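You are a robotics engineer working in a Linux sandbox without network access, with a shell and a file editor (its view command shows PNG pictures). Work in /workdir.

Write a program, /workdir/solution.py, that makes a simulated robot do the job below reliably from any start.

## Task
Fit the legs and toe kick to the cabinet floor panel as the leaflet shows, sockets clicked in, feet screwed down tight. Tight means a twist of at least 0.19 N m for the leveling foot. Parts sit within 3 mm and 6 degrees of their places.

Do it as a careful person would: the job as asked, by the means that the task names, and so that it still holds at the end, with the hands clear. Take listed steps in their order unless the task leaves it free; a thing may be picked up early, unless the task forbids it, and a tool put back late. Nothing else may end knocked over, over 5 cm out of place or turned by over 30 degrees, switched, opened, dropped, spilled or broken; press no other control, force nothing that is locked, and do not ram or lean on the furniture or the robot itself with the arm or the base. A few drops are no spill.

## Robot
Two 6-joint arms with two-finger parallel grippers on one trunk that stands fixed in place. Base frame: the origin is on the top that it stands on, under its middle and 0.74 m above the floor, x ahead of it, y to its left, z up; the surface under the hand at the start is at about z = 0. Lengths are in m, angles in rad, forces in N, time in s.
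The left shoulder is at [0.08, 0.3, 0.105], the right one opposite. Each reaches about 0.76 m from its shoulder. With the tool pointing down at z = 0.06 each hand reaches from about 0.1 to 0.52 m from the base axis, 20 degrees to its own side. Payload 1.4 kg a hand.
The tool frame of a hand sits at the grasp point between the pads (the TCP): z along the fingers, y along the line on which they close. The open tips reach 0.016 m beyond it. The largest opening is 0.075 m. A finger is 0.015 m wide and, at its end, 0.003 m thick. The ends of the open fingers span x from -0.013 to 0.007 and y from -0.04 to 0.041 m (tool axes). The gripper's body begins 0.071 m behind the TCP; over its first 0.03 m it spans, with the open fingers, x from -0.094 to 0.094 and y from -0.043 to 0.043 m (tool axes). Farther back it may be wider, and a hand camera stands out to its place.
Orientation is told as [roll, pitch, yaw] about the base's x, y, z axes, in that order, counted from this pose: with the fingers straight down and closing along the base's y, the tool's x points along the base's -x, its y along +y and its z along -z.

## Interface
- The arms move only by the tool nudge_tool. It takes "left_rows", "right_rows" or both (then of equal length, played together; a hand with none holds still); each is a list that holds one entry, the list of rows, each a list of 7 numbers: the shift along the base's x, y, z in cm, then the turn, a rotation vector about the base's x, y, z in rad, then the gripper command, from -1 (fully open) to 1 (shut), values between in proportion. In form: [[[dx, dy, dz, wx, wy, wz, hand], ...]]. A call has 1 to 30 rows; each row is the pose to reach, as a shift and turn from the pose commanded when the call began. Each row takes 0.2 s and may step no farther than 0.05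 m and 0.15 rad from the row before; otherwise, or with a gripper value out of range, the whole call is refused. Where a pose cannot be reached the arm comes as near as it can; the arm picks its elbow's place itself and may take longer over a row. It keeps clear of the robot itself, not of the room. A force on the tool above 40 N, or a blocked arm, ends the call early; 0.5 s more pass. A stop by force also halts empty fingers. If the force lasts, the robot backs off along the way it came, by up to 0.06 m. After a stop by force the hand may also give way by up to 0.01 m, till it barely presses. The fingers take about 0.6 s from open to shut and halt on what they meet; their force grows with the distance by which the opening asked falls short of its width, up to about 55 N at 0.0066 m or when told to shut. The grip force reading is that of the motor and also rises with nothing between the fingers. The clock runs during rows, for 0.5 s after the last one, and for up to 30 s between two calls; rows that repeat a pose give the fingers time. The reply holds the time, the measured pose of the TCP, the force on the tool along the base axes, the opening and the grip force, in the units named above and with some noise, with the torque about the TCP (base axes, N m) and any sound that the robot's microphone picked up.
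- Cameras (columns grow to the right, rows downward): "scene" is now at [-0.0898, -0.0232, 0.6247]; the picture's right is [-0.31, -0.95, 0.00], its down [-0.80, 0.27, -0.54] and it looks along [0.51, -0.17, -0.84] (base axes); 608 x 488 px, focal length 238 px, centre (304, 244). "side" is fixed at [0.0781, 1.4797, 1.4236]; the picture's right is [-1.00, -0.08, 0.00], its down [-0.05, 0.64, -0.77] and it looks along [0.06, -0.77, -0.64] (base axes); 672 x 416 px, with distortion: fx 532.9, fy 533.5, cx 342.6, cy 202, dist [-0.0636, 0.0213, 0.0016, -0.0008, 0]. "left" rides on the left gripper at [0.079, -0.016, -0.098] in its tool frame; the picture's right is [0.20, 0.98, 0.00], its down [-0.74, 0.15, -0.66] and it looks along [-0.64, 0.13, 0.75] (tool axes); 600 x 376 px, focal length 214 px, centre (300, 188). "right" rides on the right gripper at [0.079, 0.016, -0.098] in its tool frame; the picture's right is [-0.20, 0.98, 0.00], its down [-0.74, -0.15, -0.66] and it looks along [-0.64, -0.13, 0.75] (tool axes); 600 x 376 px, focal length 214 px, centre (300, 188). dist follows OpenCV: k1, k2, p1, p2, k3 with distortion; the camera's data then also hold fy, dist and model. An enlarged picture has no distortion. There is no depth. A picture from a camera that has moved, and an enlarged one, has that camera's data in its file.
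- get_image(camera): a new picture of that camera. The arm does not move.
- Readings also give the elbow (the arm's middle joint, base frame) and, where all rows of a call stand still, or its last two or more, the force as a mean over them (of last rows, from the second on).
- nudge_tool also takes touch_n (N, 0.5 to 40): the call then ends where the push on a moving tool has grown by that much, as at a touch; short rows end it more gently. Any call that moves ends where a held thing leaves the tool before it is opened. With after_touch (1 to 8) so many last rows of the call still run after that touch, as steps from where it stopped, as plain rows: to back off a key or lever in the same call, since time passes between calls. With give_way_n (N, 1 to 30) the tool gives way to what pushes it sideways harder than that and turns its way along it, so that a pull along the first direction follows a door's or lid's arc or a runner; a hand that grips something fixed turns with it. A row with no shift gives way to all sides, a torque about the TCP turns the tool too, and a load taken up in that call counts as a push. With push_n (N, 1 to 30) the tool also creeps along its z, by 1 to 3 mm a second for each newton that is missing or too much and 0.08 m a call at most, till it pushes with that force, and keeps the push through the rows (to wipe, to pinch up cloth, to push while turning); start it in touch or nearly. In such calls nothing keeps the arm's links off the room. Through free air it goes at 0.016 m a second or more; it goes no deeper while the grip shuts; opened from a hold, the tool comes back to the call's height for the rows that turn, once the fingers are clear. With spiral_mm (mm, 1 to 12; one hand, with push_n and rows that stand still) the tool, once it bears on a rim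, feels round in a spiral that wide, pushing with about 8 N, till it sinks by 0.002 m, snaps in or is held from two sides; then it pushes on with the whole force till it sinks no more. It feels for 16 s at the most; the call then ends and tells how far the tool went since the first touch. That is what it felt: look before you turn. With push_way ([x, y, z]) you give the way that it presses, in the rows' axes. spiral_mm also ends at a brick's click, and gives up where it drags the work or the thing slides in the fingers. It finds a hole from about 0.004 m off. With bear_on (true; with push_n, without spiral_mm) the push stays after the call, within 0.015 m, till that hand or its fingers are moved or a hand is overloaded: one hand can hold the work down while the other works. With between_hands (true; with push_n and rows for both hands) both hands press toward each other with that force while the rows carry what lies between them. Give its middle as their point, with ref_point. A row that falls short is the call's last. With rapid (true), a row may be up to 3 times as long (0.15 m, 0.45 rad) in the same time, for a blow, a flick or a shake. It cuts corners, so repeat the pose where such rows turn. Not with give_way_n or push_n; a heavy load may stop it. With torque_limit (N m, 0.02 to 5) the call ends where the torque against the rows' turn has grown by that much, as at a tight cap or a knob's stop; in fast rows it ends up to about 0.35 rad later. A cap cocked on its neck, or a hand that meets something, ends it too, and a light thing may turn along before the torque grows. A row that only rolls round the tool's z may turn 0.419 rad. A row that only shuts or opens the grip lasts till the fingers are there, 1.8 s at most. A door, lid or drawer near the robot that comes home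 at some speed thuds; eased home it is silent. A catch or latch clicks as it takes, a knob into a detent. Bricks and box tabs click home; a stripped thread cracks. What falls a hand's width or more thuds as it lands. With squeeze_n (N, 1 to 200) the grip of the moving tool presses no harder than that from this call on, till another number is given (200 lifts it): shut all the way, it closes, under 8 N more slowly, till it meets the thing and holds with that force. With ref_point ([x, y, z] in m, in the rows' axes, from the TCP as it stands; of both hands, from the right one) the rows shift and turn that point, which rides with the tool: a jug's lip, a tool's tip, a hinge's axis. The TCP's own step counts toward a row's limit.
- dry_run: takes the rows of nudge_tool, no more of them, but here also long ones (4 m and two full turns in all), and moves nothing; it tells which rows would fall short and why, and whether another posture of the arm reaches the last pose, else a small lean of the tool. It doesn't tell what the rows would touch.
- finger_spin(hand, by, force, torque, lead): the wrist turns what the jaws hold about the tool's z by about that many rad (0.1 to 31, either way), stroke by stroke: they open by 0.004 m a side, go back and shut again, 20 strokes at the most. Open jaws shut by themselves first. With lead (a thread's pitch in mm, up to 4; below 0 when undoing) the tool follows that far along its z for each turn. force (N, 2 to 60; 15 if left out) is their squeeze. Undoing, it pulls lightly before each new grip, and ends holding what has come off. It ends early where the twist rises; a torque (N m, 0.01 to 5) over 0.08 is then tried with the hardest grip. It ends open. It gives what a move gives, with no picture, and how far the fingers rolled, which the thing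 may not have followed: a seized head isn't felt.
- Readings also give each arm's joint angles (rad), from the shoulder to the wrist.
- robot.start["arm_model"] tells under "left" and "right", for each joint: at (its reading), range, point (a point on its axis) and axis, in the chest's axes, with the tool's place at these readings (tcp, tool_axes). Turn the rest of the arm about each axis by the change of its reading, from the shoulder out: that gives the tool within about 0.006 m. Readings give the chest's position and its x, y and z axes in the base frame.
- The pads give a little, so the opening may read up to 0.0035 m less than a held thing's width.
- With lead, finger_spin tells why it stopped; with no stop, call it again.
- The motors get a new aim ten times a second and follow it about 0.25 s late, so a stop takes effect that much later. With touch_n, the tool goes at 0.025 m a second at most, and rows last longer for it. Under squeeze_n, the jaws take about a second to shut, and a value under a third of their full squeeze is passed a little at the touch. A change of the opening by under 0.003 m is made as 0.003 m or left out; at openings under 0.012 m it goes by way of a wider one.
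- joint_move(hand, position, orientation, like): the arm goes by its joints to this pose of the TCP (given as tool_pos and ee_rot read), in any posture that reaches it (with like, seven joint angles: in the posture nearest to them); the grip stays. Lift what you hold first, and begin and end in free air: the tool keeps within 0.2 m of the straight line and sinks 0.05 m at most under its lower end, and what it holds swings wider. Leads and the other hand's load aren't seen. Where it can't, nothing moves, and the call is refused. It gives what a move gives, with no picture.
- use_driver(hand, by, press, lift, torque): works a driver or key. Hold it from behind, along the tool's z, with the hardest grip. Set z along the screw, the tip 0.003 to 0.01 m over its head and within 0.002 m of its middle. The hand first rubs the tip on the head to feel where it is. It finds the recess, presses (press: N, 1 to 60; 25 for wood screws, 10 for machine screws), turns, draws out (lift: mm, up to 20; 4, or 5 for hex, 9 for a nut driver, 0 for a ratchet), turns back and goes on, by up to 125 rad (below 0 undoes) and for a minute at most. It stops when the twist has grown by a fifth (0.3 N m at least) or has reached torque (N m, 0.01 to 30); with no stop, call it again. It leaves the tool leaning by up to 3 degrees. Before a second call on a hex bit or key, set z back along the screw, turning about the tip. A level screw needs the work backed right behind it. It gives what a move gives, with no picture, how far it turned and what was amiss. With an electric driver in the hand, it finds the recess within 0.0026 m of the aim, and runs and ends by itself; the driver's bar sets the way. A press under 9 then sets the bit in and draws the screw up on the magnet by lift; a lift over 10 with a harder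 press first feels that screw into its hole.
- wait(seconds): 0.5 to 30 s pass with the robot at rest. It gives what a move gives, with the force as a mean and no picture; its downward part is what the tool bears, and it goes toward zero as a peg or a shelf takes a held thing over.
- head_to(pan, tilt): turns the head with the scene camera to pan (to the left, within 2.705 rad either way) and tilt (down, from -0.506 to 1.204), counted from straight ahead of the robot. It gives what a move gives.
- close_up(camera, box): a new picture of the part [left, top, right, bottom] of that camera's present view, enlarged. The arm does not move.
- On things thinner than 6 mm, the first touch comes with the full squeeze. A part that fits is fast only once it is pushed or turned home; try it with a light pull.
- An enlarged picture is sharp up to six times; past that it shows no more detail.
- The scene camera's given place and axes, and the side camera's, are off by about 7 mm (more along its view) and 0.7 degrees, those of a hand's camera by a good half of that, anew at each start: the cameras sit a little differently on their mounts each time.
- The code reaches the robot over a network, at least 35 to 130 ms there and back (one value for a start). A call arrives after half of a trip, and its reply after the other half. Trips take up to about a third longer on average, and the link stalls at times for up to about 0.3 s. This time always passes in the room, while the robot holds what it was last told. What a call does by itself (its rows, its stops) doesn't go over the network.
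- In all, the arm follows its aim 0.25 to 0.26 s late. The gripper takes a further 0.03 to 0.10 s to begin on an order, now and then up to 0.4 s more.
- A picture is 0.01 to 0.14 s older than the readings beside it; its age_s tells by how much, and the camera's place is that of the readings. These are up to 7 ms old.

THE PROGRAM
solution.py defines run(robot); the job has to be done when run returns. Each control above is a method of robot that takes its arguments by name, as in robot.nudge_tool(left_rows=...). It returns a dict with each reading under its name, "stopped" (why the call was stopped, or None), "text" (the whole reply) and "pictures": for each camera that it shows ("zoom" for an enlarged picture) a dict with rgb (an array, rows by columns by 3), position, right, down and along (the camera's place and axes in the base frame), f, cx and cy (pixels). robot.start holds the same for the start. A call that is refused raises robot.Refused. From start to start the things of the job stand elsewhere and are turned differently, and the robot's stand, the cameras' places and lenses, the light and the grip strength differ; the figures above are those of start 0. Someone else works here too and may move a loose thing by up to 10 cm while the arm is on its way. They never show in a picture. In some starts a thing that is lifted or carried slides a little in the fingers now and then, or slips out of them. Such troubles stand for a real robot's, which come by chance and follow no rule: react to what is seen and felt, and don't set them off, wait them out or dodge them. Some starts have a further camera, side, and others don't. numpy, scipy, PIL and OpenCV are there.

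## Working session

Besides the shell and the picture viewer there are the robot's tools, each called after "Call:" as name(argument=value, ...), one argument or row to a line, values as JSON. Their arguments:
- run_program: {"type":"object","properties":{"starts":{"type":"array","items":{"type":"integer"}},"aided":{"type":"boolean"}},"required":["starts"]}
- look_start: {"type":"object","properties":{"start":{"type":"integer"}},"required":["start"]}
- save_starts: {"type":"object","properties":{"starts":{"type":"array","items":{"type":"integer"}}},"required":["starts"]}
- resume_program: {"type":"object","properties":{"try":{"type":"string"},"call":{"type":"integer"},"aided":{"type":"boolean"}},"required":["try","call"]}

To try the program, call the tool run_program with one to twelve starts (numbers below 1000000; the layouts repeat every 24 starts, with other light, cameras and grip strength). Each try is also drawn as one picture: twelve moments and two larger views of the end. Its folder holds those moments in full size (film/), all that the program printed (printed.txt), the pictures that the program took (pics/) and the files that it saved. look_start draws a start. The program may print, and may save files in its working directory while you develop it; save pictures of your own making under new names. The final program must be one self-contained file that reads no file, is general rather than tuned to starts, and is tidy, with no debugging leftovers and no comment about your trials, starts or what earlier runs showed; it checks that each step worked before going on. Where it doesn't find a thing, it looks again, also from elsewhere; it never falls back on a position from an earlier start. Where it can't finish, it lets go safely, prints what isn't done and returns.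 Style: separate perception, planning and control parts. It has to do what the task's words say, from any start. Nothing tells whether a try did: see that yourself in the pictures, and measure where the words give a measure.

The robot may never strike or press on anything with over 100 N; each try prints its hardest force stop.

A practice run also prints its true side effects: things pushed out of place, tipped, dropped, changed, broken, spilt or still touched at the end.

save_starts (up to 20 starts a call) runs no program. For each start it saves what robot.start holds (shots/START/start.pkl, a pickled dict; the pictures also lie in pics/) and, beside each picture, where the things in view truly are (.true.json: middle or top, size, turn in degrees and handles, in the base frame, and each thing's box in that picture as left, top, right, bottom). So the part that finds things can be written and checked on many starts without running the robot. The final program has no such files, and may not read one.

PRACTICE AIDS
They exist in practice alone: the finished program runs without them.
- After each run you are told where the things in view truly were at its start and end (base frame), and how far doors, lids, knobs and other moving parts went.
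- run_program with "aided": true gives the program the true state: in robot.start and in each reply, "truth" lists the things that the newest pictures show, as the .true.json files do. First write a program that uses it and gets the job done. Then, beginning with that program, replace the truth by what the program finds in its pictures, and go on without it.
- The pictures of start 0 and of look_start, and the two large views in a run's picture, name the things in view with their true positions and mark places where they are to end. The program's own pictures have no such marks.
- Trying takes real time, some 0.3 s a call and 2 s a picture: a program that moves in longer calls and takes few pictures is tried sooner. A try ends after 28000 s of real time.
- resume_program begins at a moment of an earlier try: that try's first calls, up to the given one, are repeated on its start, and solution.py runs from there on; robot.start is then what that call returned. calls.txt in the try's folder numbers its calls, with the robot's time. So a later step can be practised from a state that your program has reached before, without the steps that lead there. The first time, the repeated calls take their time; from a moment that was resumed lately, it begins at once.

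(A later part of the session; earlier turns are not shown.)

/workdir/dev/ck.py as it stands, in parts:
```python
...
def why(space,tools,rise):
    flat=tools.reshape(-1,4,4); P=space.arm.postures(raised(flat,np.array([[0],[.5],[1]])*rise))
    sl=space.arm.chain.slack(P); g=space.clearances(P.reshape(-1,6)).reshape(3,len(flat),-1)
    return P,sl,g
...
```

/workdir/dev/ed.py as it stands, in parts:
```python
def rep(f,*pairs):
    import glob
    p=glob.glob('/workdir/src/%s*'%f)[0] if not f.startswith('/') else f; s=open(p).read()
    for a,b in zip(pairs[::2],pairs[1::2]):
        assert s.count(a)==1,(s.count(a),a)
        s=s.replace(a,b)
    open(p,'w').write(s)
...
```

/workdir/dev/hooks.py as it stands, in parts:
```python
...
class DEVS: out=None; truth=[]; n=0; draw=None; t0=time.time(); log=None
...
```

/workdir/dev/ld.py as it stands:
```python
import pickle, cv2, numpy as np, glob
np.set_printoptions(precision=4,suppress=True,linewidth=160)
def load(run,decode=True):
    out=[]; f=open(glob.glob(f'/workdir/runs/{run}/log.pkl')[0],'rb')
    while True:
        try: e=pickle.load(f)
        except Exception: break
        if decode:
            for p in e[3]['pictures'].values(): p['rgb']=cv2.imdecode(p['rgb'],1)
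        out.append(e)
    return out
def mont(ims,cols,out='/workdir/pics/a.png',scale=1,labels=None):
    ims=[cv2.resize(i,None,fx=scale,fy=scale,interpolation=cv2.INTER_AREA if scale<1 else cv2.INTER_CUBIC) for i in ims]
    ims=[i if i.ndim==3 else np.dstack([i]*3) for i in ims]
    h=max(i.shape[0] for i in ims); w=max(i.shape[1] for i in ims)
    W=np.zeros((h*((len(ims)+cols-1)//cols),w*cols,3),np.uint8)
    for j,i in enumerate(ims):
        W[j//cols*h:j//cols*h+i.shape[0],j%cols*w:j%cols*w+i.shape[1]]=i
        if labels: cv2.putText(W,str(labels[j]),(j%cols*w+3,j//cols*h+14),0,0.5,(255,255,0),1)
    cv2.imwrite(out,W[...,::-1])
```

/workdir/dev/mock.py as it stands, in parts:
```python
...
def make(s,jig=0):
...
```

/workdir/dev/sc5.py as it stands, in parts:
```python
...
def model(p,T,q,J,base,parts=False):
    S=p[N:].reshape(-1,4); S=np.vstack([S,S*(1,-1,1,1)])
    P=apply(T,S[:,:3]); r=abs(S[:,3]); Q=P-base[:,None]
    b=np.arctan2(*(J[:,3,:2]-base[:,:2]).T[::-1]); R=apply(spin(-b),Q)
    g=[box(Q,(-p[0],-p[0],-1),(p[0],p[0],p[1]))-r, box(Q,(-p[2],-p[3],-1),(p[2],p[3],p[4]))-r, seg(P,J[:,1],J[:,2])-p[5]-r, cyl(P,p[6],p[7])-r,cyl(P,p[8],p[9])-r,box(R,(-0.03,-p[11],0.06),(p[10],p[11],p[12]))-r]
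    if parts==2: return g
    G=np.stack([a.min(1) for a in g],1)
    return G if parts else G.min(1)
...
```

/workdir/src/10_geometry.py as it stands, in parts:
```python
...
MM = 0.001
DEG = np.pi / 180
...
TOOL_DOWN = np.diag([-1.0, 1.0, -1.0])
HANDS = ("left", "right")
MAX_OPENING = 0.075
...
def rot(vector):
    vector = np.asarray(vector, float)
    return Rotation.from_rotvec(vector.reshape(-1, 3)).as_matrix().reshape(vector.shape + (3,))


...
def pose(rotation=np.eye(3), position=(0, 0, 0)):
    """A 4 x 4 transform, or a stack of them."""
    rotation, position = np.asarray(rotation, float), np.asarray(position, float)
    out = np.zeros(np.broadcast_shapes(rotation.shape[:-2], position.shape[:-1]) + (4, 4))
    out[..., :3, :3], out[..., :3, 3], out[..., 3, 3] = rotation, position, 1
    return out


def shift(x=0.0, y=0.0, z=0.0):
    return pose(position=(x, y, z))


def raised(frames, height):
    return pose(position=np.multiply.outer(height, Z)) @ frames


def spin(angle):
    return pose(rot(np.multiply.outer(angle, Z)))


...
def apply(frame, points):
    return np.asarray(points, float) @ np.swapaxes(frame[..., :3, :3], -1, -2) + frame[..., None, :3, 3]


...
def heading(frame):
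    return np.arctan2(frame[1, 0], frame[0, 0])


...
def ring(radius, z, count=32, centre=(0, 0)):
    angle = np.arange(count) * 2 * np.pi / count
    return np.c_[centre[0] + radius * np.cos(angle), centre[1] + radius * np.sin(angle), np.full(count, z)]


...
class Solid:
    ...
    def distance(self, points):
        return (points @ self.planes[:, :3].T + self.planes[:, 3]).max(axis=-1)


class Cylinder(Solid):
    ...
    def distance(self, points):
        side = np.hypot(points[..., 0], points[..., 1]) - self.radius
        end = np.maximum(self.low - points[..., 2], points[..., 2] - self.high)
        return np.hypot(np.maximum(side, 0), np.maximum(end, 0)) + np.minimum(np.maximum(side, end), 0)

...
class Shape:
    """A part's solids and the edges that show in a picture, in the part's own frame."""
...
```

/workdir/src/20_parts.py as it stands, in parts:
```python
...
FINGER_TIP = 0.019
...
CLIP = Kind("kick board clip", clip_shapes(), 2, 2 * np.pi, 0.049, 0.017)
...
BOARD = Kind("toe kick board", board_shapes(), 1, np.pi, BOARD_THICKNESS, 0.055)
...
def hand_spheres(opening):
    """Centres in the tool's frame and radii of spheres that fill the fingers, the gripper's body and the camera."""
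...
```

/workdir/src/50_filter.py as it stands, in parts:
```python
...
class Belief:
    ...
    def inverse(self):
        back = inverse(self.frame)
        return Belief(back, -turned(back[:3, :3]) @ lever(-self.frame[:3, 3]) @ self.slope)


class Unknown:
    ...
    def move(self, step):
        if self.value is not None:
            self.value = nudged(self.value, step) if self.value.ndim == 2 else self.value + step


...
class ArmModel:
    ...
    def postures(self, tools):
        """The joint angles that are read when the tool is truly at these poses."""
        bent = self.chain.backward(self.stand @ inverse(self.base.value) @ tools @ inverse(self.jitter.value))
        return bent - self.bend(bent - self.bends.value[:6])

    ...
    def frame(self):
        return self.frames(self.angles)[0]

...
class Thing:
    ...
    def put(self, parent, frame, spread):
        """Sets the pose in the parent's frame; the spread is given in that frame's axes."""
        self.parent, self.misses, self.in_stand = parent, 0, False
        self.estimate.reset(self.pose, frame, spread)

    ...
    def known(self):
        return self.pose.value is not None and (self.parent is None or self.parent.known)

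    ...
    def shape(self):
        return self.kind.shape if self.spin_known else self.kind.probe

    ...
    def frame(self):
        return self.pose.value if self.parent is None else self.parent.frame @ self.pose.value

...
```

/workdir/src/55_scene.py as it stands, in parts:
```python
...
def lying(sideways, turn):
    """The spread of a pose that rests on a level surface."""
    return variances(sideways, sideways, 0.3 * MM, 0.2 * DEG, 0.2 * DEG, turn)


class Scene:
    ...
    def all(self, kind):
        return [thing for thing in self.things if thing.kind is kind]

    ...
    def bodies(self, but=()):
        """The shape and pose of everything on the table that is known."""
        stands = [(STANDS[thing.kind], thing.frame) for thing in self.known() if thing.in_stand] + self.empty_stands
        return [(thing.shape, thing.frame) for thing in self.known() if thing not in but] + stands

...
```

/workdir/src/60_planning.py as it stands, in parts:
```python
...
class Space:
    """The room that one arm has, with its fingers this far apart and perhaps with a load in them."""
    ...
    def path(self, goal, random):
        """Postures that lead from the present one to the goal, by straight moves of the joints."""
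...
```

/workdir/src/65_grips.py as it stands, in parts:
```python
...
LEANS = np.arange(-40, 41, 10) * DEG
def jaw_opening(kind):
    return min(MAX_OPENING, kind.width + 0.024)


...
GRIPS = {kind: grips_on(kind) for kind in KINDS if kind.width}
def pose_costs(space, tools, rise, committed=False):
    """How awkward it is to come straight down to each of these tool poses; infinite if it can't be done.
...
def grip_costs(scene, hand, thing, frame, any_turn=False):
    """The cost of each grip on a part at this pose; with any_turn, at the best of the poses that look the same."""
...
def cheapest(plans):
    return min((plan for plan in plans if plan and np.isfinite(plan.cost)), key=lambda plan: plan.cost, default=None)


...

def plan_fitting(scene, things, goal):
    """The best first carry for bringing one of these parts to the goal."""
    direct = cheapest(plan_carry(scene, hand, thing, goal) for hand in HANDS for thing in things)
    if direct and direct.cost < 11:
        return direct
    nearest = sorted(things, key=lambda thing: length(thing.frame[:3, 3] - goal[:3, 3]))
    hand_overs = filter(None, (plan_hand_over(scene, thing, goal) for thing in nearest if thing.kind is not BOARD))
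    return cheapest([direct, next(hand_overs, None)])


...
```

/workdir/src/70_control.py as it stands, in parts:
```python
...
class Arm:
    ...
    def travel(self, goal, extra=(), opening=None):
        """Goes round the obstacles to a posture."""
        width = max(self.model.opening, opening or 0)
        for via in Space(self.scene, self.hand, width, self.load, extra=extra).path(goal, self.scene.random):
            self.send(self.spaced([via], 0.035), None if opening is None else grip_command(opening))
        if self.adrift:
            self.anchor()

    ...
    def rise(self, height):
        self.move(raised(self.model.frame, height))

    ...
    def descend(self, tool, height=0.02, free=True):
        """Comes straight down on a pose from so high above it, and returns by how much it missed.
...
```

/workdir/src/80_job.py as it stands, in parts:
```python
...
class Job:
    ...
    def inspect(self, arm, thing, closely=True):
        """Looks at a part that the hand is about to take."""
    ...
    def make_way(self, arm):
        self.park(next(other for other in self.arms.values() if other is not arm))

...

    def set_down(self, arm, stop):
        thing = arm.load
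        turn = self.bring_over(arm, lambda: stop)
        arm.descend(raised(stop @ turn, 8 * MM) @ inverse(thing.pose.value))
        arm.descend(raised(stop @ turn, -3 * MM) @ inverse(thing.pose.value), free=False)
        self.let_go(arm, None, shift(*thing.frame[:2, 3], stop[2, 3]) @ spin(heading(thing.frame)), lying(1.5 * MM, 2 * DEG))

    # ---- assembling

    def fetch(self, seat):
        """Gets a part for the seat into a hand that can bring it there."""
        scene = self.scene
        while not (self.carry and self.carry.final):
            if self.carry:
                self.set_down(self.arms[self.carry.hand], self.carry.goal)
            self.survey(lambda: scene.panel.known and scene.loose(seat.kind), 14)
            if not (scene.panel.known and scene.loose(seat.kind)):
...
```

```bash
cd /workdir && cat src/40_vision.py; cat dev/hooks.py dev/mock.py dev/ck.py
```

```text
# ======================================================================================
# Perception: edge models in single pictures.  Poses here are in the camera's frame.
# ======================================================================================

class Picture:
    def __init__(self, rgb, focal, centre):
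        self.rgb, self.focal, self.centre = rgb, focal, np.asarray(centre, float)
        self.size = np.array(rgb.shape[1::-1])
        self.smooth = cv2.GaussianBlur(rgb.astype(np.float32), (0, 0), 0.8)
        self.light = cv2.GaussianBlur(self.smooth.mean(axis=2), (0, 0), 3) + 20
        self.noise, self.fields = None, {}
        self.fields[0] = self.thin_edges()

    @classmethod
    def of(cls, data):
        return cls(data["rgb"], data["f"], (data["cx"] - 0.5, data["cy"] - 0.5))

    def thin_edges(self):
        """Per pixel: the doubled-angle direction of the edge there, with a length that saturates at 1."""
        dx, dy = (cv2.Sobel(self.smooth, cv2.CV_32F, *order, scale=0.125) for order in ((1, 0), (0, 1)))
        xx, yy, xy = (dx * dx).mean(axis=2), (dy * dy).mean(axis=2), (dx * dy).mean(axis=2)
        slope, doubled = np.sqrt(xx + yy), np.arctan2(2 * xy, xx - yy)
        contrast = slope / self.light
        self.noise = max(0.008, 2.2 * np.percentile(contrast, 35))
        across = np.dstack([np.cos(doubled / 2), np.sin(doubled / 2)])
        grid = np.dstack(np.meshgrid(*map(np.arange, self.size)))
        crest = (slope >= self.sample(slope, grid + across)) & (slope > self.sample(slope, grid - across))
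        weight = crest * contrast ** 4 / (contrast ** 4 + self.noise ** 4)
        return np.dstack([weight * np.cos(doubled), weight * np.sin(doubled)]).astype(np.float32)

    def field(self, blur):
        if blur not in self.fields:
            self.fields[blur] = cv2.GaussianBlur(self.fields[0], (0, 0), blur) * np.float32(2.5 * blur)
        return self.fields[blur]

    @staticmethod
    def sample(image, pixels, border=cv2.BORDER_REPLICATE):
        pixels = np.clip(pixels, -1e3, 1e4).astype(np.float32)
        return cv2.remap(image, pixels[..., 0], pixels[..., 1], cv2.INTER_LINEAR, borderMode=border)

    def pixels(self, points):
        return points[..., :2] / np.maximum(points[..., 2:], 1e-3) * self.focal + self.centre

    def rays(self, pixels):
        return np.c_[(np.asarray(pixels, float) - self.centre) / self.focal, np.ones(len(pixels))]

    def shows(self, points, border=4):
        pixels = self.pixels(points)
        return (points[..., 2] > 0.03) & np.all((pixels > border) & (pixels < self.size - 1 - border), axis=-1)

    def trace(self, frames, edges):
        """Where edge samples fall in the picture, and their directions there."""
        points = apply(frames, edges[:, :3])
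        tangents = edges[:, 3:] @ np.swapaxes(frames[..., :3, :3], -1, -2)
        along = tangents[..., :2] * points[..., 2:] - points[..., :2] * tangents[..., 2:]
        return points, self.pixels(points), along / (length(along)[..., None] + 1e-12)

    def agreement(self, frames, edges, blur):
        """For each of a stack of poses and each sample: 1 on an edge that runs its way, 0 on none."""
        _, pixels, along = self.trace(frames, edges)
        field = self.sample(self.field(blur), pixels, cv2.BORDER_CONSTANT)
        a, b = along[..., 0], along[..., 1]
        return np.clip(field[..., 0] * (b * b - a * a) - field[..., 1] * 2 * a * b, -0.5, 1.0)

    def crossings(self, pixels, along, reach):
        """Signed distances to the edges that cross each sample's normal; infinite where there is none."""
        normals = np.c_[along[:, 1], -along[:, 0]]
        steps = np.arange(-reach - 2, reach + 3)
        line = pixels[:, None] + steps[:, None] * normals[:, None]
        profile = np.mean([self.sample(self.smooth, line + k * along[:, None]) for k in range(-2, 3)], axis=0)
        slope = np.sqrt(np.mean((profile[:, 2:] - profile[:, :-2]) ** 2, axis=2)) / 2
        before, here, after = slope[:, :-2], slope[:, 1:-1], slope[:, 2:]
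        least = np.maximum(0.7 * self.noise * self.sample(self.light, pixels[:, None]), 0.25 * here.max(axis=1)[:, None])
        offsets = steps[2:-2] + 0.5 * (before - after) / np.minimum(before - 2 * here + after, -1e-9)
        return normals, np.where((here >= before) & (here > after) & (here > least), offsets, np.inf)

    def blue_only(self):
        red, green, blue = np.moveaxis(self.smooth, 2, 0)
        blueness = np.clip(((blue - red) / (blue + red + 20) - 0.08) / 0.12, 0, 1) * (blue > green)
        closed = cv2.morphologyEx(blueness.astype(np.float32), cv2.MORPH_CLOSE, np.ones((7, 7)))
        return Picture(np.dstack([200 * closed] * 3).astype(np.uint8), self.focal, self.centre)

    def colour_at(self, points):
        return np.median(self.sample(self.smooth, self.pixels(points)[None])[0], axis=0)

    def orange_at(self, points):
        red, green, _ = self.sample(self.smooth, self.pixels(points)[None])[0].T
        return (red - green) / (red + green + 10)

    def straight_lines(self, shortest):
        crests = (length(self.fields[0]) > 0.6).astype(np.uint8)
        lines = cv2.HoughLinesP(crests, 1, 0.5 * DEG, shortest // 2, minLineLength=shortest, maxLineGap=3)
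        lines = np.zeros((0, 2, 2)) if lines is None else lines.reshape(-1, 2, 2).astype(float)
        return lines[np.argsort(-length(lines[:, 0] - lines[:, 1]))]


class Match:
    """A fitted pose, the information that the picture gives about it, and how well the edges agree."""

    def __init__(self, frame, information, pull, quality, count, surprise):
        self.frame, self.information, self.pull = frame, information, pull
        self.quality, self.count, self.surprise = quality, count, surprise

    @property
    def merit(self):
        return self.quality - 0.002 * self.surprise


class EdgeFit:
    """Fits one shape to one picture.  Blockers are (shape, pose, margin) of what may stand in front of it."""

    def __init__(self, picture, shape, blockers=()):
        self.picture, self.shape, self.blockers = picture, shape, blockers

    def unblocked(self, points):
        seen = self.picture.shows(points)
        for shape, frame, margin in self.blockers:
            if not seen.any():
                break
            middle = apply(frame, shape.middle)[0]
            if length(np.cross(points[seen], middle) / length(points[seen])[:, None]).min() < shape.radius + margin:
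                back = inverse(frame)
                seen[seen] = ~shape.hides(back[:3, 3], apply(back, points[seen]), margin)
        return seen

    def edges(self, frame, most=260):
        edges = self.shape.edges_from(inverse(frame)[:3, 3])
        edges = edges[self.unblocked(apply(frame, edges[:, :3]))]
        return edges[np.linspace(0, len(edges) - 1, min(most, len(edges))).astype(int)]

    def quality(self, frame, blur=1.0):
        edges = self.edges(frame)
        return (self.picture.agreement(frame[None], edges, blur).mean(), len(edges)) if len(edges) else (0.0, 0)

    def gradients(self, frame, points, normals):
        """How far each sample moves along its normal, in pixels, per unit step of the pose."""
        sideways = np.c_[normals, -(normals * points[:, :2]).sum(axis=1) / points[:, 2]]
        sideways *= self.picture.focal / points[:, 2:]
        return np.c_[sideways, np.cross(points - frame[:3, 3], sideways)]

    def search(self, guess, spread, keep=4):
        """Promising poses within the prior, by sampling it ever more finely."""
        edges = self.edges(guess, 120)
        points, _, along = self.picture.trace(guess, edges)
        gradients = self.gradients(guess, points, np.c_[along[:, 1], -along[:, 0]])
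        blur = np.sqrt(np.mean(np.sum(gradients @ spread * gradients, axis=1)))
        if blur < 1.0:
            return [guess]
        random, root, width = np.random.default_rng(0), np.linalg.cholesky(spread), 1.2
        parents, count = np.zeros((1, 6)), int(np.clip(150 * blur, 400, 2500))
        while True:
            draws = parents[np.arange(count) % len(parents)]
            draws[len(parents):] += width * random.normal(size=(count - len(parents), 6))
            level = float(np.clip(np.round(0.3 * blur * width), 1, 8))
            scores = self.picture.agreement(nudged(guess, draws @ root.T), edges, level).mean(axis=1)
            parents = draws[np.argsort(0.002 * np.sum(draws ** 2, axis=1) - scores)[:count // 16]]
            width *= 0.55
            if blur * width < 0.6:
                break
        chosen = []
        for step in parents @ root.T:
            if len(chosen) < keep and all(np.abs(gradients @ (step - other)).mean() > 1.5 for other in chosen):
                chosen.append(step)
        return [nudged(guess, step) for step in chosen]

    def refine(self, frame, guess, spread):
        prior = np.linalg.inv(spread)
        for reach in (5, 3, 2):
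            edges = self.edges(frame)
            if len(edges) < 12:
                return None
            points, pixels, along = self.picture.trace(frame, edges)
            normals, offsets = self.picture.crossings(pixels, along, reach)
            gradients = self.gradients(frame, points, normals)
            noise = (0.4 ** 2 + (0.15 * MM * self.picture.focal / points[:, 2]) ** 2) * max(1.0, len(edges) / 40)
            away, step = difference(frame, guess), np.zeros(6)
            for _ in range(4):
                errors = offsets - (gradients @ step)[:, None]
                errors = errors[np.arange(len(edges)), np.abs(errors).argmin(axis=1)]
                weights = 1 / (1 + (errors / (0.45 * reach)) ** 2) ** 2 / noise
                errors = np.where(np.isfinite(errors), errors, 0)
                information, pull = (gradients.T * weights) @ gradients, gradients.T @ (weights * errors)
                change = np.linalg.solve(information + prior, pull - prior @ (away + step))
                step += change
            frame = nudged(frame, step)
        away = difference(frame, guess)
        return Match(frame, information, pull - information @ change, *self.quality(frame), away @ prior @ away)

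    def best(self, guess, spread):
        if len(self.edges(guess)) < 12:
            return None
        spread = spread + variances([0.02 * MM] * 3, [0.01 * DEG] * 3)
        matches = [self.refine(start, guess, spread) for start in [guess] + self.search(guess, spread)]
        return max(filter(None, matches), key=lambda match: match.merit, default=None)

    def best_spin(self, frame, period):
        """The turn about the pose's own axis at which the edges agree best, if it stands out."""
        turns = np.arange(-period / 2, period / 2, 3 * DEG)
        scores = np.array([self.quality(frame @ spin(turn), 1.5)[0] for turn in turns])
        return turns[scores.argmax()] if scores.max() - np.median(scores) > 0.035 else None

    def slot_spin(self, frame):
        """The turn that puts a clip's slot where the picture is orange outside the ring, if it stands out."""
        slot = np.vstack([solid.edges()[:, :3] for solid in CLIP.shape.solids[2:]])
        slot += 0.15 * (slot.mean(axis=0) - slot)
        least = 0.68 * np.median(self.picture.orange_at(apply(frame, ring(0.0225, 0.022))))
        turns, back, scores = np.arange(-180, 180, 4) * DEG, inverse(frame), []
        for points in apply(frame @ spin(turns), slot):
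            telling = self.unblocked(points) & ~CLIP.probe.hides(back[:3, 3], apply(back, 2 * points), 1 * MM)
            scores.append(np.mean(telling * np.where(self.picture.orange_at(points) > least, 1, -1)))
        best = np.argmax(scores)
        rival = np.max(scores, where=abs(wrapped(turns - turns[best])) > 50 * DEG, initial=0)
        self.scores = np.round([scores[best], rival], 2)  #DEV
        return turns[best] if scores[best] > 0.15 + rival else None


def on_plane(picture, camera, pixels, height):
    """Where the sight lines through the pixels meet a level plane; camera is its pose in the room."""
    rays = picture.rays(pixels) @ camera[:3, :3].T
    return camera[:3, 3] + rays * ((height - camera[2, 3]) / np.minimum(rays[:, 2:], -1e-3))


def scan_patches(fit, camera, rests, centres, size):
    """Poses in the room, best first, at which the shape may lie in one of its resting poses on square patches."""
    view, found = inverse(camera), []
    offsets = np.arange(-size / 2, size / 2, 2.5 * MM)
    grid = pose(position=np.array(list(itertools.product(offsets, offsets, [0.0]))))
    for centre, rest in itertools.product(centres, rests):
        middle = shift(*centre) @ rest
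        edges = fit.shape.edges_from((inverse(middle) @ camera)[:3, 3])
        edges = edges[::1 + len(edges) // 70]
        scores = fit.picture.agreement(view @ grid @ middle, edges, 1.5).mean(axis=1)
        if scores.max() > 0.25:
            found.append((scores.max(), grid[scores.argmax()] @ middle))
    return [frame for _, frame in sorted(found, key=lambda item: -item[0])]


def scan_lines(fit, camera, rails, inside):
    """Poses in the room, best first, that lay a long level edge of the shape on a straight line in the picture.

    A rail is a resting pose that puts such an edge along the y axis, with that edge's height.
    """
    view, found = inverse(camera), []
    slides = pose(position=np.outer(np.arange(-0.2, 0.2, 4 * MM), Y))
    for line, (rest, height) in itertools.product(fit.picture.straight_lines(36)[:70], rails):
        ends = on_plane(fit.picture, camera, line, height)
        run, middle = ends[1] - ends[0], ends.mean(axis=0)
        if not inside(middle) or length(run) > 0.45:
            continue
        for sense in (-1, 1):
            rail = shift(*middle[:2]) @ spin(np.arctan2(-sense * run[0], sense * run[1]))
            edges = fit.shape.edges_from((inverse(rail @ rest) @ camera)[:3, 3])[::2]
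            if len(edges):
                frames = rail @ slides @ rest
                scores = fit.picture.agreement(view @ frames, edges, 2.0).mean(axis=1)
                found.append((scores.max(), frames[scores.argmax()]))
    return [frame for _, frame in sorted(found, key=lambda item: -item[0])]


def scan_label(blue, camera):
    """Poses in the room at which the panel may lie, going by blue strips of its label's size."""
    count, regions = cv2.connectedComponents((blue.rgb[..., 0] > 100).astype(np.uint8))
    found = []
    for region in range(1, count):
        pixels = np.argwhere(regions == region)[:, ::-1]
        if len(pixels) < 60:
            continue
        points = on_plane(blue, camera, pixels, PANEL_TOP)[:, :2]
        middle, sides, angle = cv2.minAreaRect((points / MM).astype(np.float32))
        if 110 < max(sides) < 330 and 8 < min(sides) < 55 and length(np.array(middle)) < 800:
            across = angle * DEG + (np.pi / 2 if sides[0] > sides[1] else 0)
            found += [shift(*np.multiply(middle, MM)) @ spin(across + turn) @ shift(-0.109) for turn in (0, np.pi)]
    return found

# ---------------- dev hooks ----------------
import pickle, time
class DEVS: out=None; truth=[]; n=0; draw=None; t0=time.time(); log=None
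class Logged:
    def __init__(s,robot):
        s.r=robot; s.start=robot.start; s.Refused=robot.Refused; DEVS.t0=time.time()
        DEVS.log=open('log.pkl','wb'); DEVS.out=open('out.txt','w'); s.dump('start',{},robot.start,0)
        np.set_printoptions(precision=2,suppress=True,linewidth=190)
    def dump(s,name,kw,r,dt):
        d=dict(r); d['pictures']={c:{k:(v if k!='rgb' else cv2.imencode('.jpg',v,[1,97,cv2.IMWRITE_JPEG_SAMPLING_FACTOR,cv2.IMWRITE_JPEG_SAMPLING_FACTOR_444])[1]) for k,v in p.items()} for c,p in (r.get('pictures') or {}).items()}
        if r.get('truth'): DEVS.truth=r['truth']
        pickle.dump((DEVS.n,name,kw,d,dt),DEVS.log); DEVS.log.flush()
    def __getattr__(s,name):
        if name.startswith('__') or name=='r': raise AttributeError(name)
        def f(**kw):
            t=time.time(); DEVS.n+=1; r=getattr(s.r,name)(**kw); s.dump(name,kw,r,time.time()-t); return r
        return f
def note(*a): print("[%d %.0fs]"%(DEVS.n,time.time()-DEVS.t0),*a,file=DEVS.out,flush=True)
NAMES={'floor panel':('base floor','cabinet floor panel')}
def truth_of(kind,frame):
    c=apply(frame,kind.shape.middle)[0]
    ts=[t for t in DEVS.truth if t['name'] in NAMES.get(kind.name,(kind.name,))]
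    if not ts: return ''
    t=min(ts,key=lambda t:length(np.array(t['centre'])-c))
    return 'err %s yaw %.1f tilt %s/%.1f'%(np.round(1e3*(c-t['centre']),1),wrapped(heading(frame)/DEG-90-t['yaw'],min(180,kind.period/DEG)),t.get('tilt'),lean(frame)/DEG)
def note_fit(tag,view,thing,m,extra,frame=None):
    if m is None: return note('   ',tag,thing.kind.name,None)
    W=view.camera@m.frame
    if tag!='try' or m.quality>0.35: note('   ',tag,thing.kind.name,'q %.2f n %d s %.1f'%(m.quality,m.count,m.surprise),'d %.2f'%length(m.frame[:3,3]),np.round(1e3*W[:3,3]).astype(int),extra,truth_of(thing.kind,W))
    if DEVS.draw: DEVS.draw(tag,view,thing,m,extra)
def note_scene(scene):
    note('missing',[t.kind.name for t in scene.missing()])
def note_move(arm,opt):
    r=arm.reply; h=arm.hand
    note('  move',h,'t %.1f'%r['t'],'tool',np.round(1e3*arm.model.frame[:3,3],1),'lead',np.round(1e3*(arm.aim-arm.model.angles)).astype(int),'F',r[h+'_contact_force'],'T',r[h+'_ft_torque'],'w',r[h+'_width'],opt or '',('STOP '+r['stopped'][11:75]) if r['stopped'] else '',*[l for l in r['text'].split('\n') if not l.startswith(('left','right','chest','head','t:','stopped','truth'))])
def _names():
    g=globals(); d={id(v):k for k,v in g.items() if isinstance(v,(type,Kind,Shape)) and getattr(v,'__module__',None)==Kind.__module__}
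    return d
def checkpoint(job,**more):
    names=_names()
    class P(pickle.Pickler):
        def persistent_id(s,o):
            if isinstance(o,Logged): return 'ROBOT'
            if isinstance(o,Picture): return 'PICTURE'
            return names.get(id(o))
    with open('ck_%d.pkl'%DEVS.n,'wb') as f: P(f).dump((job,more,DEVS.n,job.arms['left'].robot.start['pictures']['left']['f']))
    note('checkpoint',DEVS.n,list(more))
def restore(robot,run,n):
    start=pickle.load(open('/workdir/runs/%s/log.pkl'%run,'rb'))[3]
    for p in start['pictures'].values(): p['rgb']=cv2.imdecode(p['rgb'],1)
    class R:
        def __getattr__(s,k): return start if k=='start' else getattr(robot,k)
    lg=Logged(R())
    class U(pickle.Unpickler):
        def persistent_load(s,k): return lg if k=='ROBOT' else Picture.of(start['pictures']['right']) if k=='PICTURE' else globals()[k]
    job,more,DEVS.n,_=U(open('/workdir/runs/%s/ck_%d.pkl'%(run,n),'rb')).load()
    return job,more
def wrench(arm):
    h=arm.hand; W=np.r_[arm.reply[h+'_contact_force'],arm.reply[h+'_ft_torque']]
    tool,axes,joints=arm.chain.frames(arm.model.angles); J=np.c_[np.cross(axes,tool[:3,3]-joints),axes]
    return J@W
def true_near(kind,p):
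    ts=[t for t in DEVS.truth if t['name'] in NAMES.get(kind.name,(kind.name,))]
    return min(ts,key=lambda t:length(np.array(t['centre'])-p)) if ts else None
def refresh(job):
    old=job.seats; job.seats=leaflet_seats()
    for a,b in zip(old,job.seats): b.part,b.done=a.part,a.done
def go_on(robot,run,n):
    job,more=restore(robot,run,n); refresh(job)
    for seat in job.seats:
        if not seat.done:
            if not job.persist(lambda: job.complete(seat)): break
    job.persist(job.withdraw,4); print([s.kind.name for s in job.seats if not s.done])
# planning-only rehearsal on the saved starts:  mock.py q|v START...
import sys,glob,json,pickle,os
from ld import *
exec(''.join(open(f).read() for f in sorted(glob.glob('/workdir/src/*.py'))+['/workdir/dev/hooks.py']))
def checkpoint(*a,**k): pass
def note_move(*a): pass
class FakeView:
    def __init__(s,sc): s.sc=sc
    def track_all(s,subject=None): return {t:True for t in s.sc.things}
    def track(s,t,leeway=1): return True
    def find_spin(s,t): t.spin_known=True
    def find_missing(s): return np.zeros(len(CELLS),bool)
class FR:
    Refused=KeyboardInterrupt
    def __init__(s,st): s.start=st
STAT=dict(rows=0,calls=0,hand_overs=0,slow=0.)
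def send(self,aims,grip=None):
    aims=self.spaced(aims,0.045,at_least=1); T=self.chain.forward(np.vstack([self.aim,aims])); d=difference(T[1:],T[:-1])
    assert length(d[:,:3]).max()<.05 and length(d[:,3:]).max()<.15,(length(d[:,:3]).max(),length(d[:,3:]).max())
    STAT['rows']+=len(aims); STAT['calls']+=1
    self.aim=self.model.angles=aims[-1]; self.trail*=0
    if grip is not None:
        self.grip=grip
        near=min((t for t in self.scene.known() if t.kind.width),key=lambda t:length(apply(t.frame,t.kind.grip_height*Z)[0]-self.model.frame[:3,3]))
        self.model.opening=near.kind.width if grip>.99 else (1-grip)/2*.075
Arm.can_reach=lambda s,t,r: True
Arm.send=send; Arm.look=lambda s,zoom_on=None: FakeView(s.scene)
Joint.make=lambda s: s.arm.move(s.tool(0.0))
def tighten(s):
    note('sweep',s.arm.hand,round(s.sweep/DEG)); STAT.setdefault('sweeps',[]).append(round(s.sweep/DEG)); s.foot.pose.value=raised(s.foot.pose.value,-THREAD_LENGTH)
Thread.tighten=tighten
_sd=Job.set_down
def set_down(s,*a): STAT['hand_overs']+=1; _sd(s,*a)
Job.set_down=set_down
_path=Space.path
def path(s,*a):
    t=time.time()
    try: return _path(s,*a)
    finally: STAT['slow']=round(max(STAT['slow'],time.time()-t),1)
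Space.path=path
def make(s,jig=0):
    st=pickle.load(open(f'/workdir/shots/{s}/start.pkl','rb')); job=Job(FR(st)); sc=job.scene; th={}
    for f in glob.glob(f'/workdir/shots/{s}/pics/*.true.json'):
        for t in json.load(open(f))['things']: th[(t['name'],tuple(t['centre']))]=t
    post0=min(k[1] for k in th if k[0]=='leg post')
    for t in th.values():
        k={'cabinet floor panel':PANEL,'base floor':PANEL,'cabinet base leaflet':LEAFLET}.get(t['name']) or next((k for k in KINDS if k.name==t['name']),None)
        b=next((x for x in sc.missing() if x.kind is k),None)
        if b is None: continue
        b.put(None,shift(*t['centre'])@spin((t['yaw']+90)*DEG)@shift(*-k.shape.middle),np.zeros((6,6))); b.spin_known=k is not POST; b.in_stand=k in STANDS
    if not sc.panel.known: sc.panel.put(None,shift(post0[0]+.09,post0[1]+.255),np.zeros((6,6)))
    if not sc.leaflet.known: sc.leaflet.put(None,sc.panel.frame@shift(.19),np.zeros((6,6)))
    sc.calibrated=True; return job
if __name__=='__main__':
  for s in map(int,sys.argv[2:]):
    DEVS.out=sys.stdout if sys.argv[1]=='v' else open('/tmp/mock.txt','w')
    job=make(s); t=time.time(); STAT.update(rows=0,calls=0,hand_overs=0,slow=0,sweeps=[]); miss=[t.kind.name for t in job.scene.missing()]
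    for seat in job.seats:
        if not job.persist(lambda: job.complete(seat),2): break
    DEVS.out.flush(); print(s,miss,sum(x.done for x in job.seats),STAT,'%.0fs'%(time.time()-t),flush=True)
# offline access to a checkpoint:  from ck import *; job=ck('035_start9',268)
import sys,glob,json,pickle,os,builtins,__main__
from ld import *
exec(''.join(open(f).read() for f in sorted(glob.glob('/workdir/src/*.py'))+['/workdir/dev/hooks.py']))
def ck(run,n):
    cwd=os.getcwd(); os.chdir('/tmp')
    class R: Refused=KeyboardInterrupt
    job,more=restore(R(),run,n); os.chdir(cwd); DEVS.out=sys.stdout; return job
def why(space,tools,rise):
    flat=tools.reshape(-1,4,4); P=space.arm.postures(raised(flat,np.array([[0],[.5],[1]])*rise))
    sl=space.arm.chain.slack(P); g=space.clearances(P.reshape(-1,6)).reshape(3,len(flat),-1)
    return P,sl,g
class Done(BaseException): pass
def replay(run,n,upto,draw=None,patch=None):
    """runs the job from checkpoint n on the logged replies"""
    L={e[0]:e for e in load(run,False) if n<e[0]<=upto}
    class R:
        Refused=KeyboardInterrupt
        def __getattr__(s,k):
            def f(**kw):
                while DEVS.n in L and L[DEVS.n][1]!=k and k in('get_image','close_up'): 
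                    e=L[DEVS.n]; [a.take(e[3]) for a in job.arms.values() if e[1]=='nudge_tool']; DEVS.n+=1
                if DEVS.n not in L: raise Done
                if L[DEVS.n][1]!=k:
                    DEVS.n-=1; j=max(i for i in L if i<=DEVS.n and L[i][1]=='nudge_tool'); return L[j][3] if k!='dry_run' else {'text':''}
                d=dict(L[DEVS.n][3]); d['pictures']={c:dict(p,rgb=cv2.imdecode(p['rgb'],1)) for c,p in d['pictures'].items()}; return d
            return f
    os.chdir('/tmp'); job,more=restore(R(),run,n); DEVS.out=sys.stdout; DEVS.draw=draw
    try:
        for seat in job.seats:
            if not seat.done: job.complete(seat)
    except Done: pass
    return job
def overlay(view,shape,frame,thing=None,scale=2,crop=True):
    fit=view.fit(shape,thing); e=fit.edges(frame,10**4); px=view.picture.pixels(apply(frame,e[:,:3])); ag=view.picture.agreement(frame[None],e,1.0)[0]
    im=cv2.resize((255*(view.picture.rgb/255)**.55).astype(np.uint8),None,fx=scale,fy=scale,interpolation=cv2.INTER_CUBIC)
    for p,a in zip(px,ag): cv2.circle(im,tuple(np.round(((p+.5)*scale-.5)*16).astype(int)),20,(0,255,0) if a>.4 else (255,0,0),-1,cv2.LINE_AA,4)
    if crop and len(px):
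        lo=np.maximum((px.min(0)-20)*scale,0).astype(int); hi=((px.max(0)+20)*scale).astype(int); im=im[lo[1]:hi[1],lo[0]:hi[0]]
    return im
```

```bash
cd /workdir/dev && cat > t1.py <<'E'
from mock import *
DEVS.out=open('/tmp/mock.txt','w')
for s in map(int,sys.argv[1:]):
    job=make(s); sc=job.scene
    print(s,[ (t.kind.name[:6],np.round(t.frame[:3,3],3).tolist(),round(heading(t.frame)/DEG)) for t in sc.known() if t.kind in (CLIP,BOARD)])
    for c in sc.all(CLIP):
        if not c.known: continue
        for hand in HANDS:
            costs=grip_costs(sc,hand,c,c.frame)
            own=GRIPS[CLIP][1]
            print('  ',np.round(c.frame[:2,3],3),hand,'finite',np.isfinite(costs).sum(),'with own',np.isfinite(costs+own).sum(), 'min',np.min(costs+own))
print(np.isfinite(GRIPS[CLIP][1]).astype(int).T)
E
python t1.py 0 1 3 4 5
```

```text
0 [('toe ki', [0.365, 0.08, 0.004], 90), ('kick b', [0.364, 0.133, 0.0], 7), ('kick b', [0.401, 0.275, 0.0], 10)]
   [0.364 0.133] left finite 47 with own 0 min inf
   [0.364 0.133] right finite 2 with own 0 min inf
   [0.401 0.275] left finite 162 with own 30 min 2.6622941352698293
   [0.401 0.275] right finite 0 with own 0 min inf
1 [('toe ki', [0.365, 0.08, 0.004], 90), ('kick b', [0.385, 0.167, -0.0], 16), ('kick b', [0.378, 0.279, 0.0], 1)]
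   [0.385 0.167] left finite 96 with own 22 min 2.7706848940141824
   [0.385 0.167] right finite 5 with own 0 min inf
   [0.378 0.279] left finite 165 with own 33 min 2.664615388329355
   [0.378 0.279] right finite 0 with own 0 min inf
3 [('toe ki', [0.365, 0.08, 0.004], 90), ('kick b', [0.369, 0.157, 0.0], -8), ('kick b', [0.472, 0.232, 0.0], -4)]
   [0.369 0.157] left finite 90 with own 19 min 3.4604916431154837
   [0.369 0.157] right finite 6 with own 1 min 13.975424505229123
   [0.472 0.232] left finite 137 with own 33 min 3.0392717108952287
   [0.472 0.232] right finite 0 with own 0 min inf
4 [('toe ki', [0.365, 0.08, 0.004], 90), ('kick b', [0.403, 0.166, 0.0], -21), ('kick b', [0.344, 0.252, 0.0], -13)]
   [0.403 0.166] left finite 100 with own 27 min 3.1769805936549287
   [0.403 0.166] right finite 4 with own 0 min inf
   [0.344 0.252] left finite 156 with own 31 min 2.6841525100976376
   [0.344 0.252] right finite 0 with own 0 min inf
5 [('toe ki', [0.365, 0.08, 0.004], 90), ('kick b', [0.466, 0.158, 0.0], 34), ('kick b', [0.399, 0.292, 0.0], 4)]
   [0.466 0.158] left finite 80 with own 16 min 3.6375791210747743
   [0.466 0.158] right finite 0 with own 0 min inf
   [0.399 0.292] left finite 162 with own 30 min 2.6586670445185137
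   [0.399 0.292] right finite 0 with own 0 min inf
[[1 1 1 1 1 0 0 0 0 0 0 0 0 0 0 0 0 1 1 1 0 0 0 0 0 0 0 0 0 0 0 0 1 1 1 1]
 [1 1 1 1 0 0 0 0 0 0 0 0 0 0 0 0 1 1 1 1 1 0 0 0 0 0 0 0 0 0 0 0 0 1 1 1]
 [1 1 1 1 0 0 0 0 0 0 0 0 0 0 0 1 1 1 1 1 1 1 0 0 0 0 0 0 0 0 0 0 0 1 1 1]
 [1 1 1 0 0 0 0 0 0 0 0 0 0 0 0 1 1 1 1 1 1 1 0 0 0 0 0 0 0 0 0 0 0 0 1 1]
 [1 1 1 0 0 0 0 0 0 0 0 0 0 0 1 1 1 1 1 1 1 1 1 0 0 0 0 0 0 0 0 0 0 0 1 1]
 [1 0 0 0 0 0 0 0 0 0 0 0 0 0 0 1 1 1 1 1 1 1 0 0 0 0 0 0 0 0 0 0 0 0 0 0]
 [1 0 0 0 0 0 0 0 0 0 0 0 0 0 0 1 1 1 1 1 1 1 0 0 0 0 0 0 0 0 0 0 0 0 0 0]
 [1 0 0 0 0 0 0 0 0 0 0 0 0 0 0 1 1 1 1 1 1 1 0 0 0 0 0 0 0 0 0 0 0 0 0 0]
 [1 0 0 0 0 0 0 0 0 0 0 0 0 0 0 1 1 1 1 1 1 1 0 0 0 0 0 0 0 0 0 0 0 0 0 0]]
```

```bash
cd /workdir/dev && ls ../shots | sort -n | tr '\n' ' ' && cat > t1.py <<'E'
from mock import *
import mock
DEVS.out=open('/tmp/mock.txt','w')
jobs={s:make(s) for s in range(24)}
for extra in (0.024,0.018,0.014):
    mock.jaw_opening=lambda kind: min(MAX_OPENING,kind.width+extra)
    grips=GRIPS[CLIP][0]
    sp=np.vstack([hand_spheres(o) for o in np.linspace(CLIP.width,CLIP.width+extra,4)]); slot=Shape(CLIP.shape.solids[1:])
    g=(slot.distance(apply(grips,sp[:,:3]))-sp[:,3]).min(axis=-1)
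    print('extra',extra); print(np.round(g.T*1e3).astype(int)[[2,4,6]])
    for s,job in jobs.items():
        sc=job.scene; out=[]
        for c in sc.all(CLIP):
            if not c.known: out.append('?'); continue
            costs=np.min([grip_costs(sc,hand,c,c.frame) for hand in HANDS],axis=0)+(LEANS/(25*DEG))**2
            out.append([round(float(np.min(np.where(g>m*MM,costs,np.inf))),1) for m in (5,3,1)])
        if any(o=='?' or o[0]>4.5 for o in out): print(s,out,[np.round(c.frame[:2,3],3).tolist()+[round(heading(c.frame)/DEG)] for c in sc.all(CLIP) if c.known])
E
python t1.py
```

```text
0 1 2 3 4 5 6 7 8 9 10 11 12 13 14 15 16 17 18 19 20 21 22 23 extra 0.024
[[20 15 10  5  1 -1 -4 -5 -9 -7 -9 -7 -5 -3  3  7 12 16 20 16 12  7  3 -3 -5 -7 -9 -7 -9 -5 -4 -1  1  5 10 15]
 [13  8  5  0 -4 -5 -5 -8 -8 -9 -8 -8 -4  0  5  9 13 17 20 17 13  9  5  0 -4 -8 -8 -9 -8 -8 -5 -5 -4  0  5  8]
 [ 8  2 -2 -3 -5 -5 -5 -8 -8 -7 -9 -7 -6 -2  3  8 11 15 19 15 11  8  3 -2 -6 -7 -9 -7 -8 -8 -5 -5 -5 -3 -2  2]]
0 [[inf, inf, inf], [2.7, 2.7, 2.7]] [[0.364, 0.133, 7], [0.401, 0.275, 10]]
9 [[6.9, 6.6, 6.6], [3.0, 3.0, 3.0]] [[0.459, 0.105, -7], [0.358, 0.119, -27]]
13 [[5.6, 5.6, 5.3], [2.8, 2.8, 2.8]] [[0.441, 0.108, 0], [0.296, 0.227, -24]]
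15 [[5.0, 5.0, 4.3], [4.4, 4.4, 3.6]] [[0.448, 0.178, 1], [0.461, 0.248, -2]]
extra 0.018
[[20 15 10  5  0 -1 -4 -5 -9 -7 -9 -7 -4 -2  3  7 12 16 20 16 12  7  3 -2 -4 -7 -9 -7 -9 -5 -4 -1  0  5 10 15]
 [13  8  5  0 -5 -5 -5 -8 -8 -9 -8 -8 -5  0  5  9 13 17 20 17 13  9  5  0 -5 -8 -8 -9 -8 -8 -5 -5 -5  0  5  8]
 [ 8  2 -2 -3 -5 -5 -5 -8 -8 -7 -9 -7 -6 -3  3  8 11 15 19 15 11  8  3 -3 -6 -7 -9 -7 -8 -8 -5 -5 -5 -3 -2  2]]
0 [[inf, inf, inf], [2.7, 2.7, 2.7]] [[0.364, 0.133, 7], [0.401, 0.275, 10]]
9 [[6.1, 6.0, 5.8], [2.9, 2.9, 2.9]] [[0.459, 0.105, -7], [0.358, 0.119, -27]]
13 [[4.6, 4.6, 4.6], [2.8, 2.8, 2.8]] [[0.441, 0.108, 0], [0.296, 0.227, -24]]
extra 0.014
[[20 15 10  5  0 -1 -4 -5 -9 -7 -9 -7 -5 -3  3  7 12 16 20 16 12  7  3 -3 -5 -7 -9 -7 -9 -5 -4 -1  0  5 10 15]
 [13  8  5  0 -5 -5 -5 -8 -8 -9 -8 -8 -3  0  5  9 13 17 20 17 13  9  5  0 -3 -8 -8 -9 -8 -8 -5 -5 -5  0  5  8]
 [ 8  2 -2 -2 -5 -5 -5 -8 -8 -7 -9 -7 -6 -1  3  8 11 15 19 15 11  8  3 -1 -6 -7 -9 -7 -8 -8 -5 -5 -5 -2 -2  2]]
0 [[10.5, 10.5, 10.5], [2.7, 2.7, 2.7]] [[0.364, 0.133, 7], [0.401, 0.275, 10]]
9 [[5.3, 5.3, 5.2], [2.9, 2.9, 2.9]] [[0.459, 0.105, -7], [0.358, 0.119, -27]]
```

```bash
cd /workdir/dev && cat > t1.py <<'E'
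from mock import *
import mock
from ck import why
DEVS.out=open('/tmp/mock.txt','w')
job=make(0); sc=job.scene
c=sc.all(CLIP)[0]; grips,own=GRIPS[CLIP]
for extra in (0.014,0.012,0.010):
    sp=Space(sc,'left',CLIP.width+extra,but=[c],alone=True)
    P,sl,g=why(sp,c.frame@grips,CLIP.rise)
    gm=g.min(axis=(0,2)).reshape(grips.shape[:2]); sl=sl.min(axis=0).reshape(grips.shape[:2])
    print(extra); 
    for i,j in np.argwhere(np.isfinite(own)&(sl>.06)&(gm>-.002)): print('  ',i*10,round(LEANS[j]/DEG),round(gm[i,j]*1e3,1),round(sl[i,j],2))
E
python t1.py; grep -n "CARRY" ../runs/035_start0/out.txt | cut -c1-200
```

```text
0.014
   320 -40 2.3 0.63
   330 -40 -0.4 0.63
0.012
   20 0 -1.5 0.37
   320 -40 2.3 0.63
   330 -40 0.6 0.63
0.01
   20 0 -0.6 0.37
   320 -40 2.3 0.63
   330 -40 1.4 0.63
229:[47 170s] CARRY left leg socket [ 0.27  0.15 -0.  ] [ 0.36 -0.03  0.01] True 2.8751043775834755 [ -7.85  -7.85 -89.75]
285:[74 235s] CARRY right leg socket [ 0.18  0.14 -0.  ] [ 0.36 -0.3   0.01] True 4.289509876806728 [ 13.95 -16.63  79.13]
311:[95 269s] CARRY left leg socket [ 0.14  0.21 -0.  ] [ 0.12 -0.04  0.  ] False 12.914718983792497 [-5.24 29.69 19.54]
336:[113 295s] CARRY right leg socket [ 0.1   0.13 -0.  ] [ 0.36 -0.3   0.01] True 6.598487021896808 [  0.   0. -20.]
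402:[148 373s] CARRY left leg socket [0.25 0.3  0.  ] [ 0.22 -0.04  0.01] True 3.185918194996775 [ 0.  0. 50.]
452:[181 444s] CARRY left leg socket [0.14 0.22 0.  ] [ 0.1  -0.08  0.  ] False 11.459942937427495 [ 0. 30.  0.]
477:[205 500s] CARRY right leg socket [ 0.1  -0.08  0.  ] [ 0.23 -0.31  0.01] True 3.5068721814484447 [ 2.62 -9.77 29.92]
534:[236 579s] CARRY left kick board clip [ 0.4   0.28 -0.  ] [ 0.35 -0.04  0.02] True 7.264189490068107 [ -2.62  -9.77 -29.92]
600:[265 646s] CARRY left kick board clip [ 0.36  0.13 -0.  ] [ 0.1  -0.08  0.  ] False 20.48166110797582 [ -33.87  -15.79 -126.41]
619:[276 665s] CARRY left kick board clip [ 0.36  0.13 -0.  ] [ 0.1  -0.08  0.  ] False 20.61429629314762 [ -33.87  -15.79 -126.41]
642:[289 690s] CARRY left kick board clip [ 0.36  0.14 -0.  ] [ 0.1  -0.08  0.  ] False 17.568075269751816 [ 0.  0. 30.]
673:[309 731s] CARRY right kick board clip [ 0.1  -0.08  0.  ] [ 0.36 -0.31  0.02] True 7.325226247385993 [ 2.62 -9.77 29.92]
748:[340 798s] CARRY right leg post [ 0.43 -0.43  0.  ] [ 0.35 -0.04  0.02] True 2.0321781689641116 [ -7.85 -29.31 -29.31]
815:[370 872s] CARRY right leg post [ 0.36 -0.43  0.  ] [ 0.36 -0.31  0.02] True 2.1406673369774145 [ -3.49 -19.8  -19.8 ]
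897:[400 941s] CARRY right leg post [ 0.29 -0.43  0.  ] [ 0.23 -0.04  0.02] True 1.9076230626518929 [ -5.24 -19.54 -29.69]
981:[431 1022s] CARRY right leg post [ 0.22 -0.43  0.  ] [ 0.23 -0.31  0.02] True 4.737282959037774 [ -2.62  -9.77 -29.92]
1063:[460 1093s] CARRY right toe kick board [0.36 0.08 0.  ] [ 0.4  -0.17  0.03] True 7.553858068167669 [-23.51 -23.51 -87.75]
1169:[506 1245s] CARRY right toe kick board [ 0.4  -0.17  0.02] [ 0.4  -0.17  0.03] True 12.351659248525598 [-23.51  23.51  87.75]
1231:[534 1337s] CARRY right toe kick board [ 0.42 -0.17  0.02] [ 0.4  -0.17  0.03] True 5.5414925323803095 [-15.69  15.69  89.  ]
1254:[546 1377s] CARRY right toe kick board [ 0.42 -0.17  0.03] [ 0.4  -0.17  0.03] True 5.635260131310638 [-15.69  15.69  89.  ]
1352:[598 1579s] CARRY right toe kick board [ 0.41 -0.17  0.03] [ 0.4  -0.17  0.03] True 8.587836514226812 [-15.69  15.69  89.  ]
1400:[625 1646s] CARRY right toe kick board [ 0.41 -0.17  0.02] [ 0.4  -0.17  0.03] True 7.385163000218472 [-15.69  15.69  89.  ]
1448:[652 1717s] CARRY right toe kick board [ 0.41 -0.17  0.02] [ 0.4  -0.17  0.03] True 7.18674189527447 [-15.69  15.69  89.  ]
1508:[687 1834s] CARRY right toe kick board [ 0.41 -0.17  0.02] [ 0.4  -0.17  0.03] True 10.183138053228912 [-15.69  15.69  89.  ]
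```

```bash
cd /workdir && cat dev/ed.py && python - <<'E'
import sys; sys.path.insert(0,'dev')
from ed import *
rep('65','''    return min(MAX_OPENING, kind.width + 0.024)''','''    return min(MAX_OPENING, kind.width + (0.016 if kind is CLIP else 0.024))''',
'''def plan_fitting(scene, things, goal):
    """The best first carry for bringing one of these parts to the goal."""
''','''class Drag:
    """Shut fingers reach into a clip's ring with this grip, and slide it along the run to where it has more room."""

    def __init__(self, hand, thing, grip, run, cost):
        self.hand, self.thing, self.grip, self.run, self.cost = hand, thing, grip, run, cost
        self.tools = [thing.frame @ grip, shift(*run) @ thing.frame @ grip]


def plan_drag(scene, clip):
    tips = pose(rot(np.outer(LEANS[abs(LEANS) < 25 * DEG], Y)) @ TOOL_DOWN) @ shift(z=-FINGER_TIP)
    grips = (shift(z=0.011) @ spin(np.arange(0, 360, 20) * DEG)[:, None] @ tips).reshape(-1, 4, 4)
    skin, options = apply(clip.frame, clip.shape.skin()), []
    for hand, run in itertools.product(HANDS, ring(0.045, 0, 12)):
        swept = skin + np.linspace(0, 1, 5)[:, None, None] * run
        gaps = np.array([shape.distance(apply(inverse(frame), swept)).min(axis=1) for shape, frame in scene.bodies([clip])])
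        if np.all(gaps > np.minimum(gaps[:, :1], 0.01) - 1 * MM):
            space, tools = Space(scene, hand, 0.0, but=[clip], alone=True), clip.frame @ grips
            costs = sum(pose_costs(space, shift(*at) @ tools, CLIP.rise) for at in (0 * run, run))
            costs += 3 * (1 - abs(grips[:, 2, 2])) / 0.06 + 10 * np.sum(np.maximum(0, 1 - gaps[:, -1] / 0.06) ** 2)
            options.append(Drag(hand, clip, grips[costs.argmin()], run, costs.min()))
    return cheapest(options)


def is_hemmed_in(scene, thing):
    return min((grip_costs(scene, hand, thing, thing.frame) + GRIPS[thing.kind][1]).min() for hand in HANDS) > 7 + scene.whim


def plan_fitting(scene, things, goal):
    """The best first carry, or drag, for bringing one of these parts to the goal."""
    if all(thing.kind is CLIP and is_hemmed_in(scene, thing) for thing in things):
        drag = cheapest(plan_drag(scene, thing) for thing in things)
        if drag:
            return drag
''')
rep('80','''    # ---- assembling
''','''    def drag(self, plan):
        arm, clip = self.arms[plan.hand], plan.thing
        self.make_way(arm)
        arm.travel(arm.postures(raised(plan.tools[0], CLIP.rise)), opening=0.012)
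        self.inspect(arm, clip)
        tool = shift(*clip.frame[:3, 3] - plan.tools[0][:3, 3]) @ plan.tools[0]
        tool = shift(*clip.frame[:2, 3] - (plan.tools[0] @ inverse(plan.grip))[:2, 3]) @ plan.tools[0]
        arm.descend(raised(tool, 0.02))
        arm.descend(tool)
        arm.move(shift(*plan.run * 1.3) @ arm.model.frame, pace=0.005)
        clip.put(None, shift(*plan.run) @ clip.frame, lying(6 * MM, 2 * DEG))
        clip.spin_known = False
        arm.move(shift(*plan.run) @ tool)
        arm.rise(CLIP.rise)
        self.inspect(arm, clip)

    # ---- assembling
''')
E
grep -n "tool = shift(\*clip.frame\[:3" src/80_job.py
```

```text
def rep(f,*pairs):
    import glob
    p=glob.glob('/workdir/src/%s*'%f)[0] if not f.startswith('/') else f; s=open(p).read()
    for a,b in zip(pairs[::2],pairs[1::2]):
        assert s.count(a)==1,(s.count(a),a)
        s=s.replace(a,b)
    open(p,'w').write(s)
def cut(f,start,end,new):
    import glob
    p=glob.glob('/workdir/src/%s*'%f)[0]; s=open(p).read()
    assert s.count(start)==1,(s.count(start),start)
    a=s.index(start); b=s.index(end,a+1) if end else len(s)
    open(p,'w').write(s[:a]+new+s[b:])
243:        tool = shift(*clip.frame[:3, 3] - plan.tools[0][:3, 3]) @ plan.tools[0]
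```

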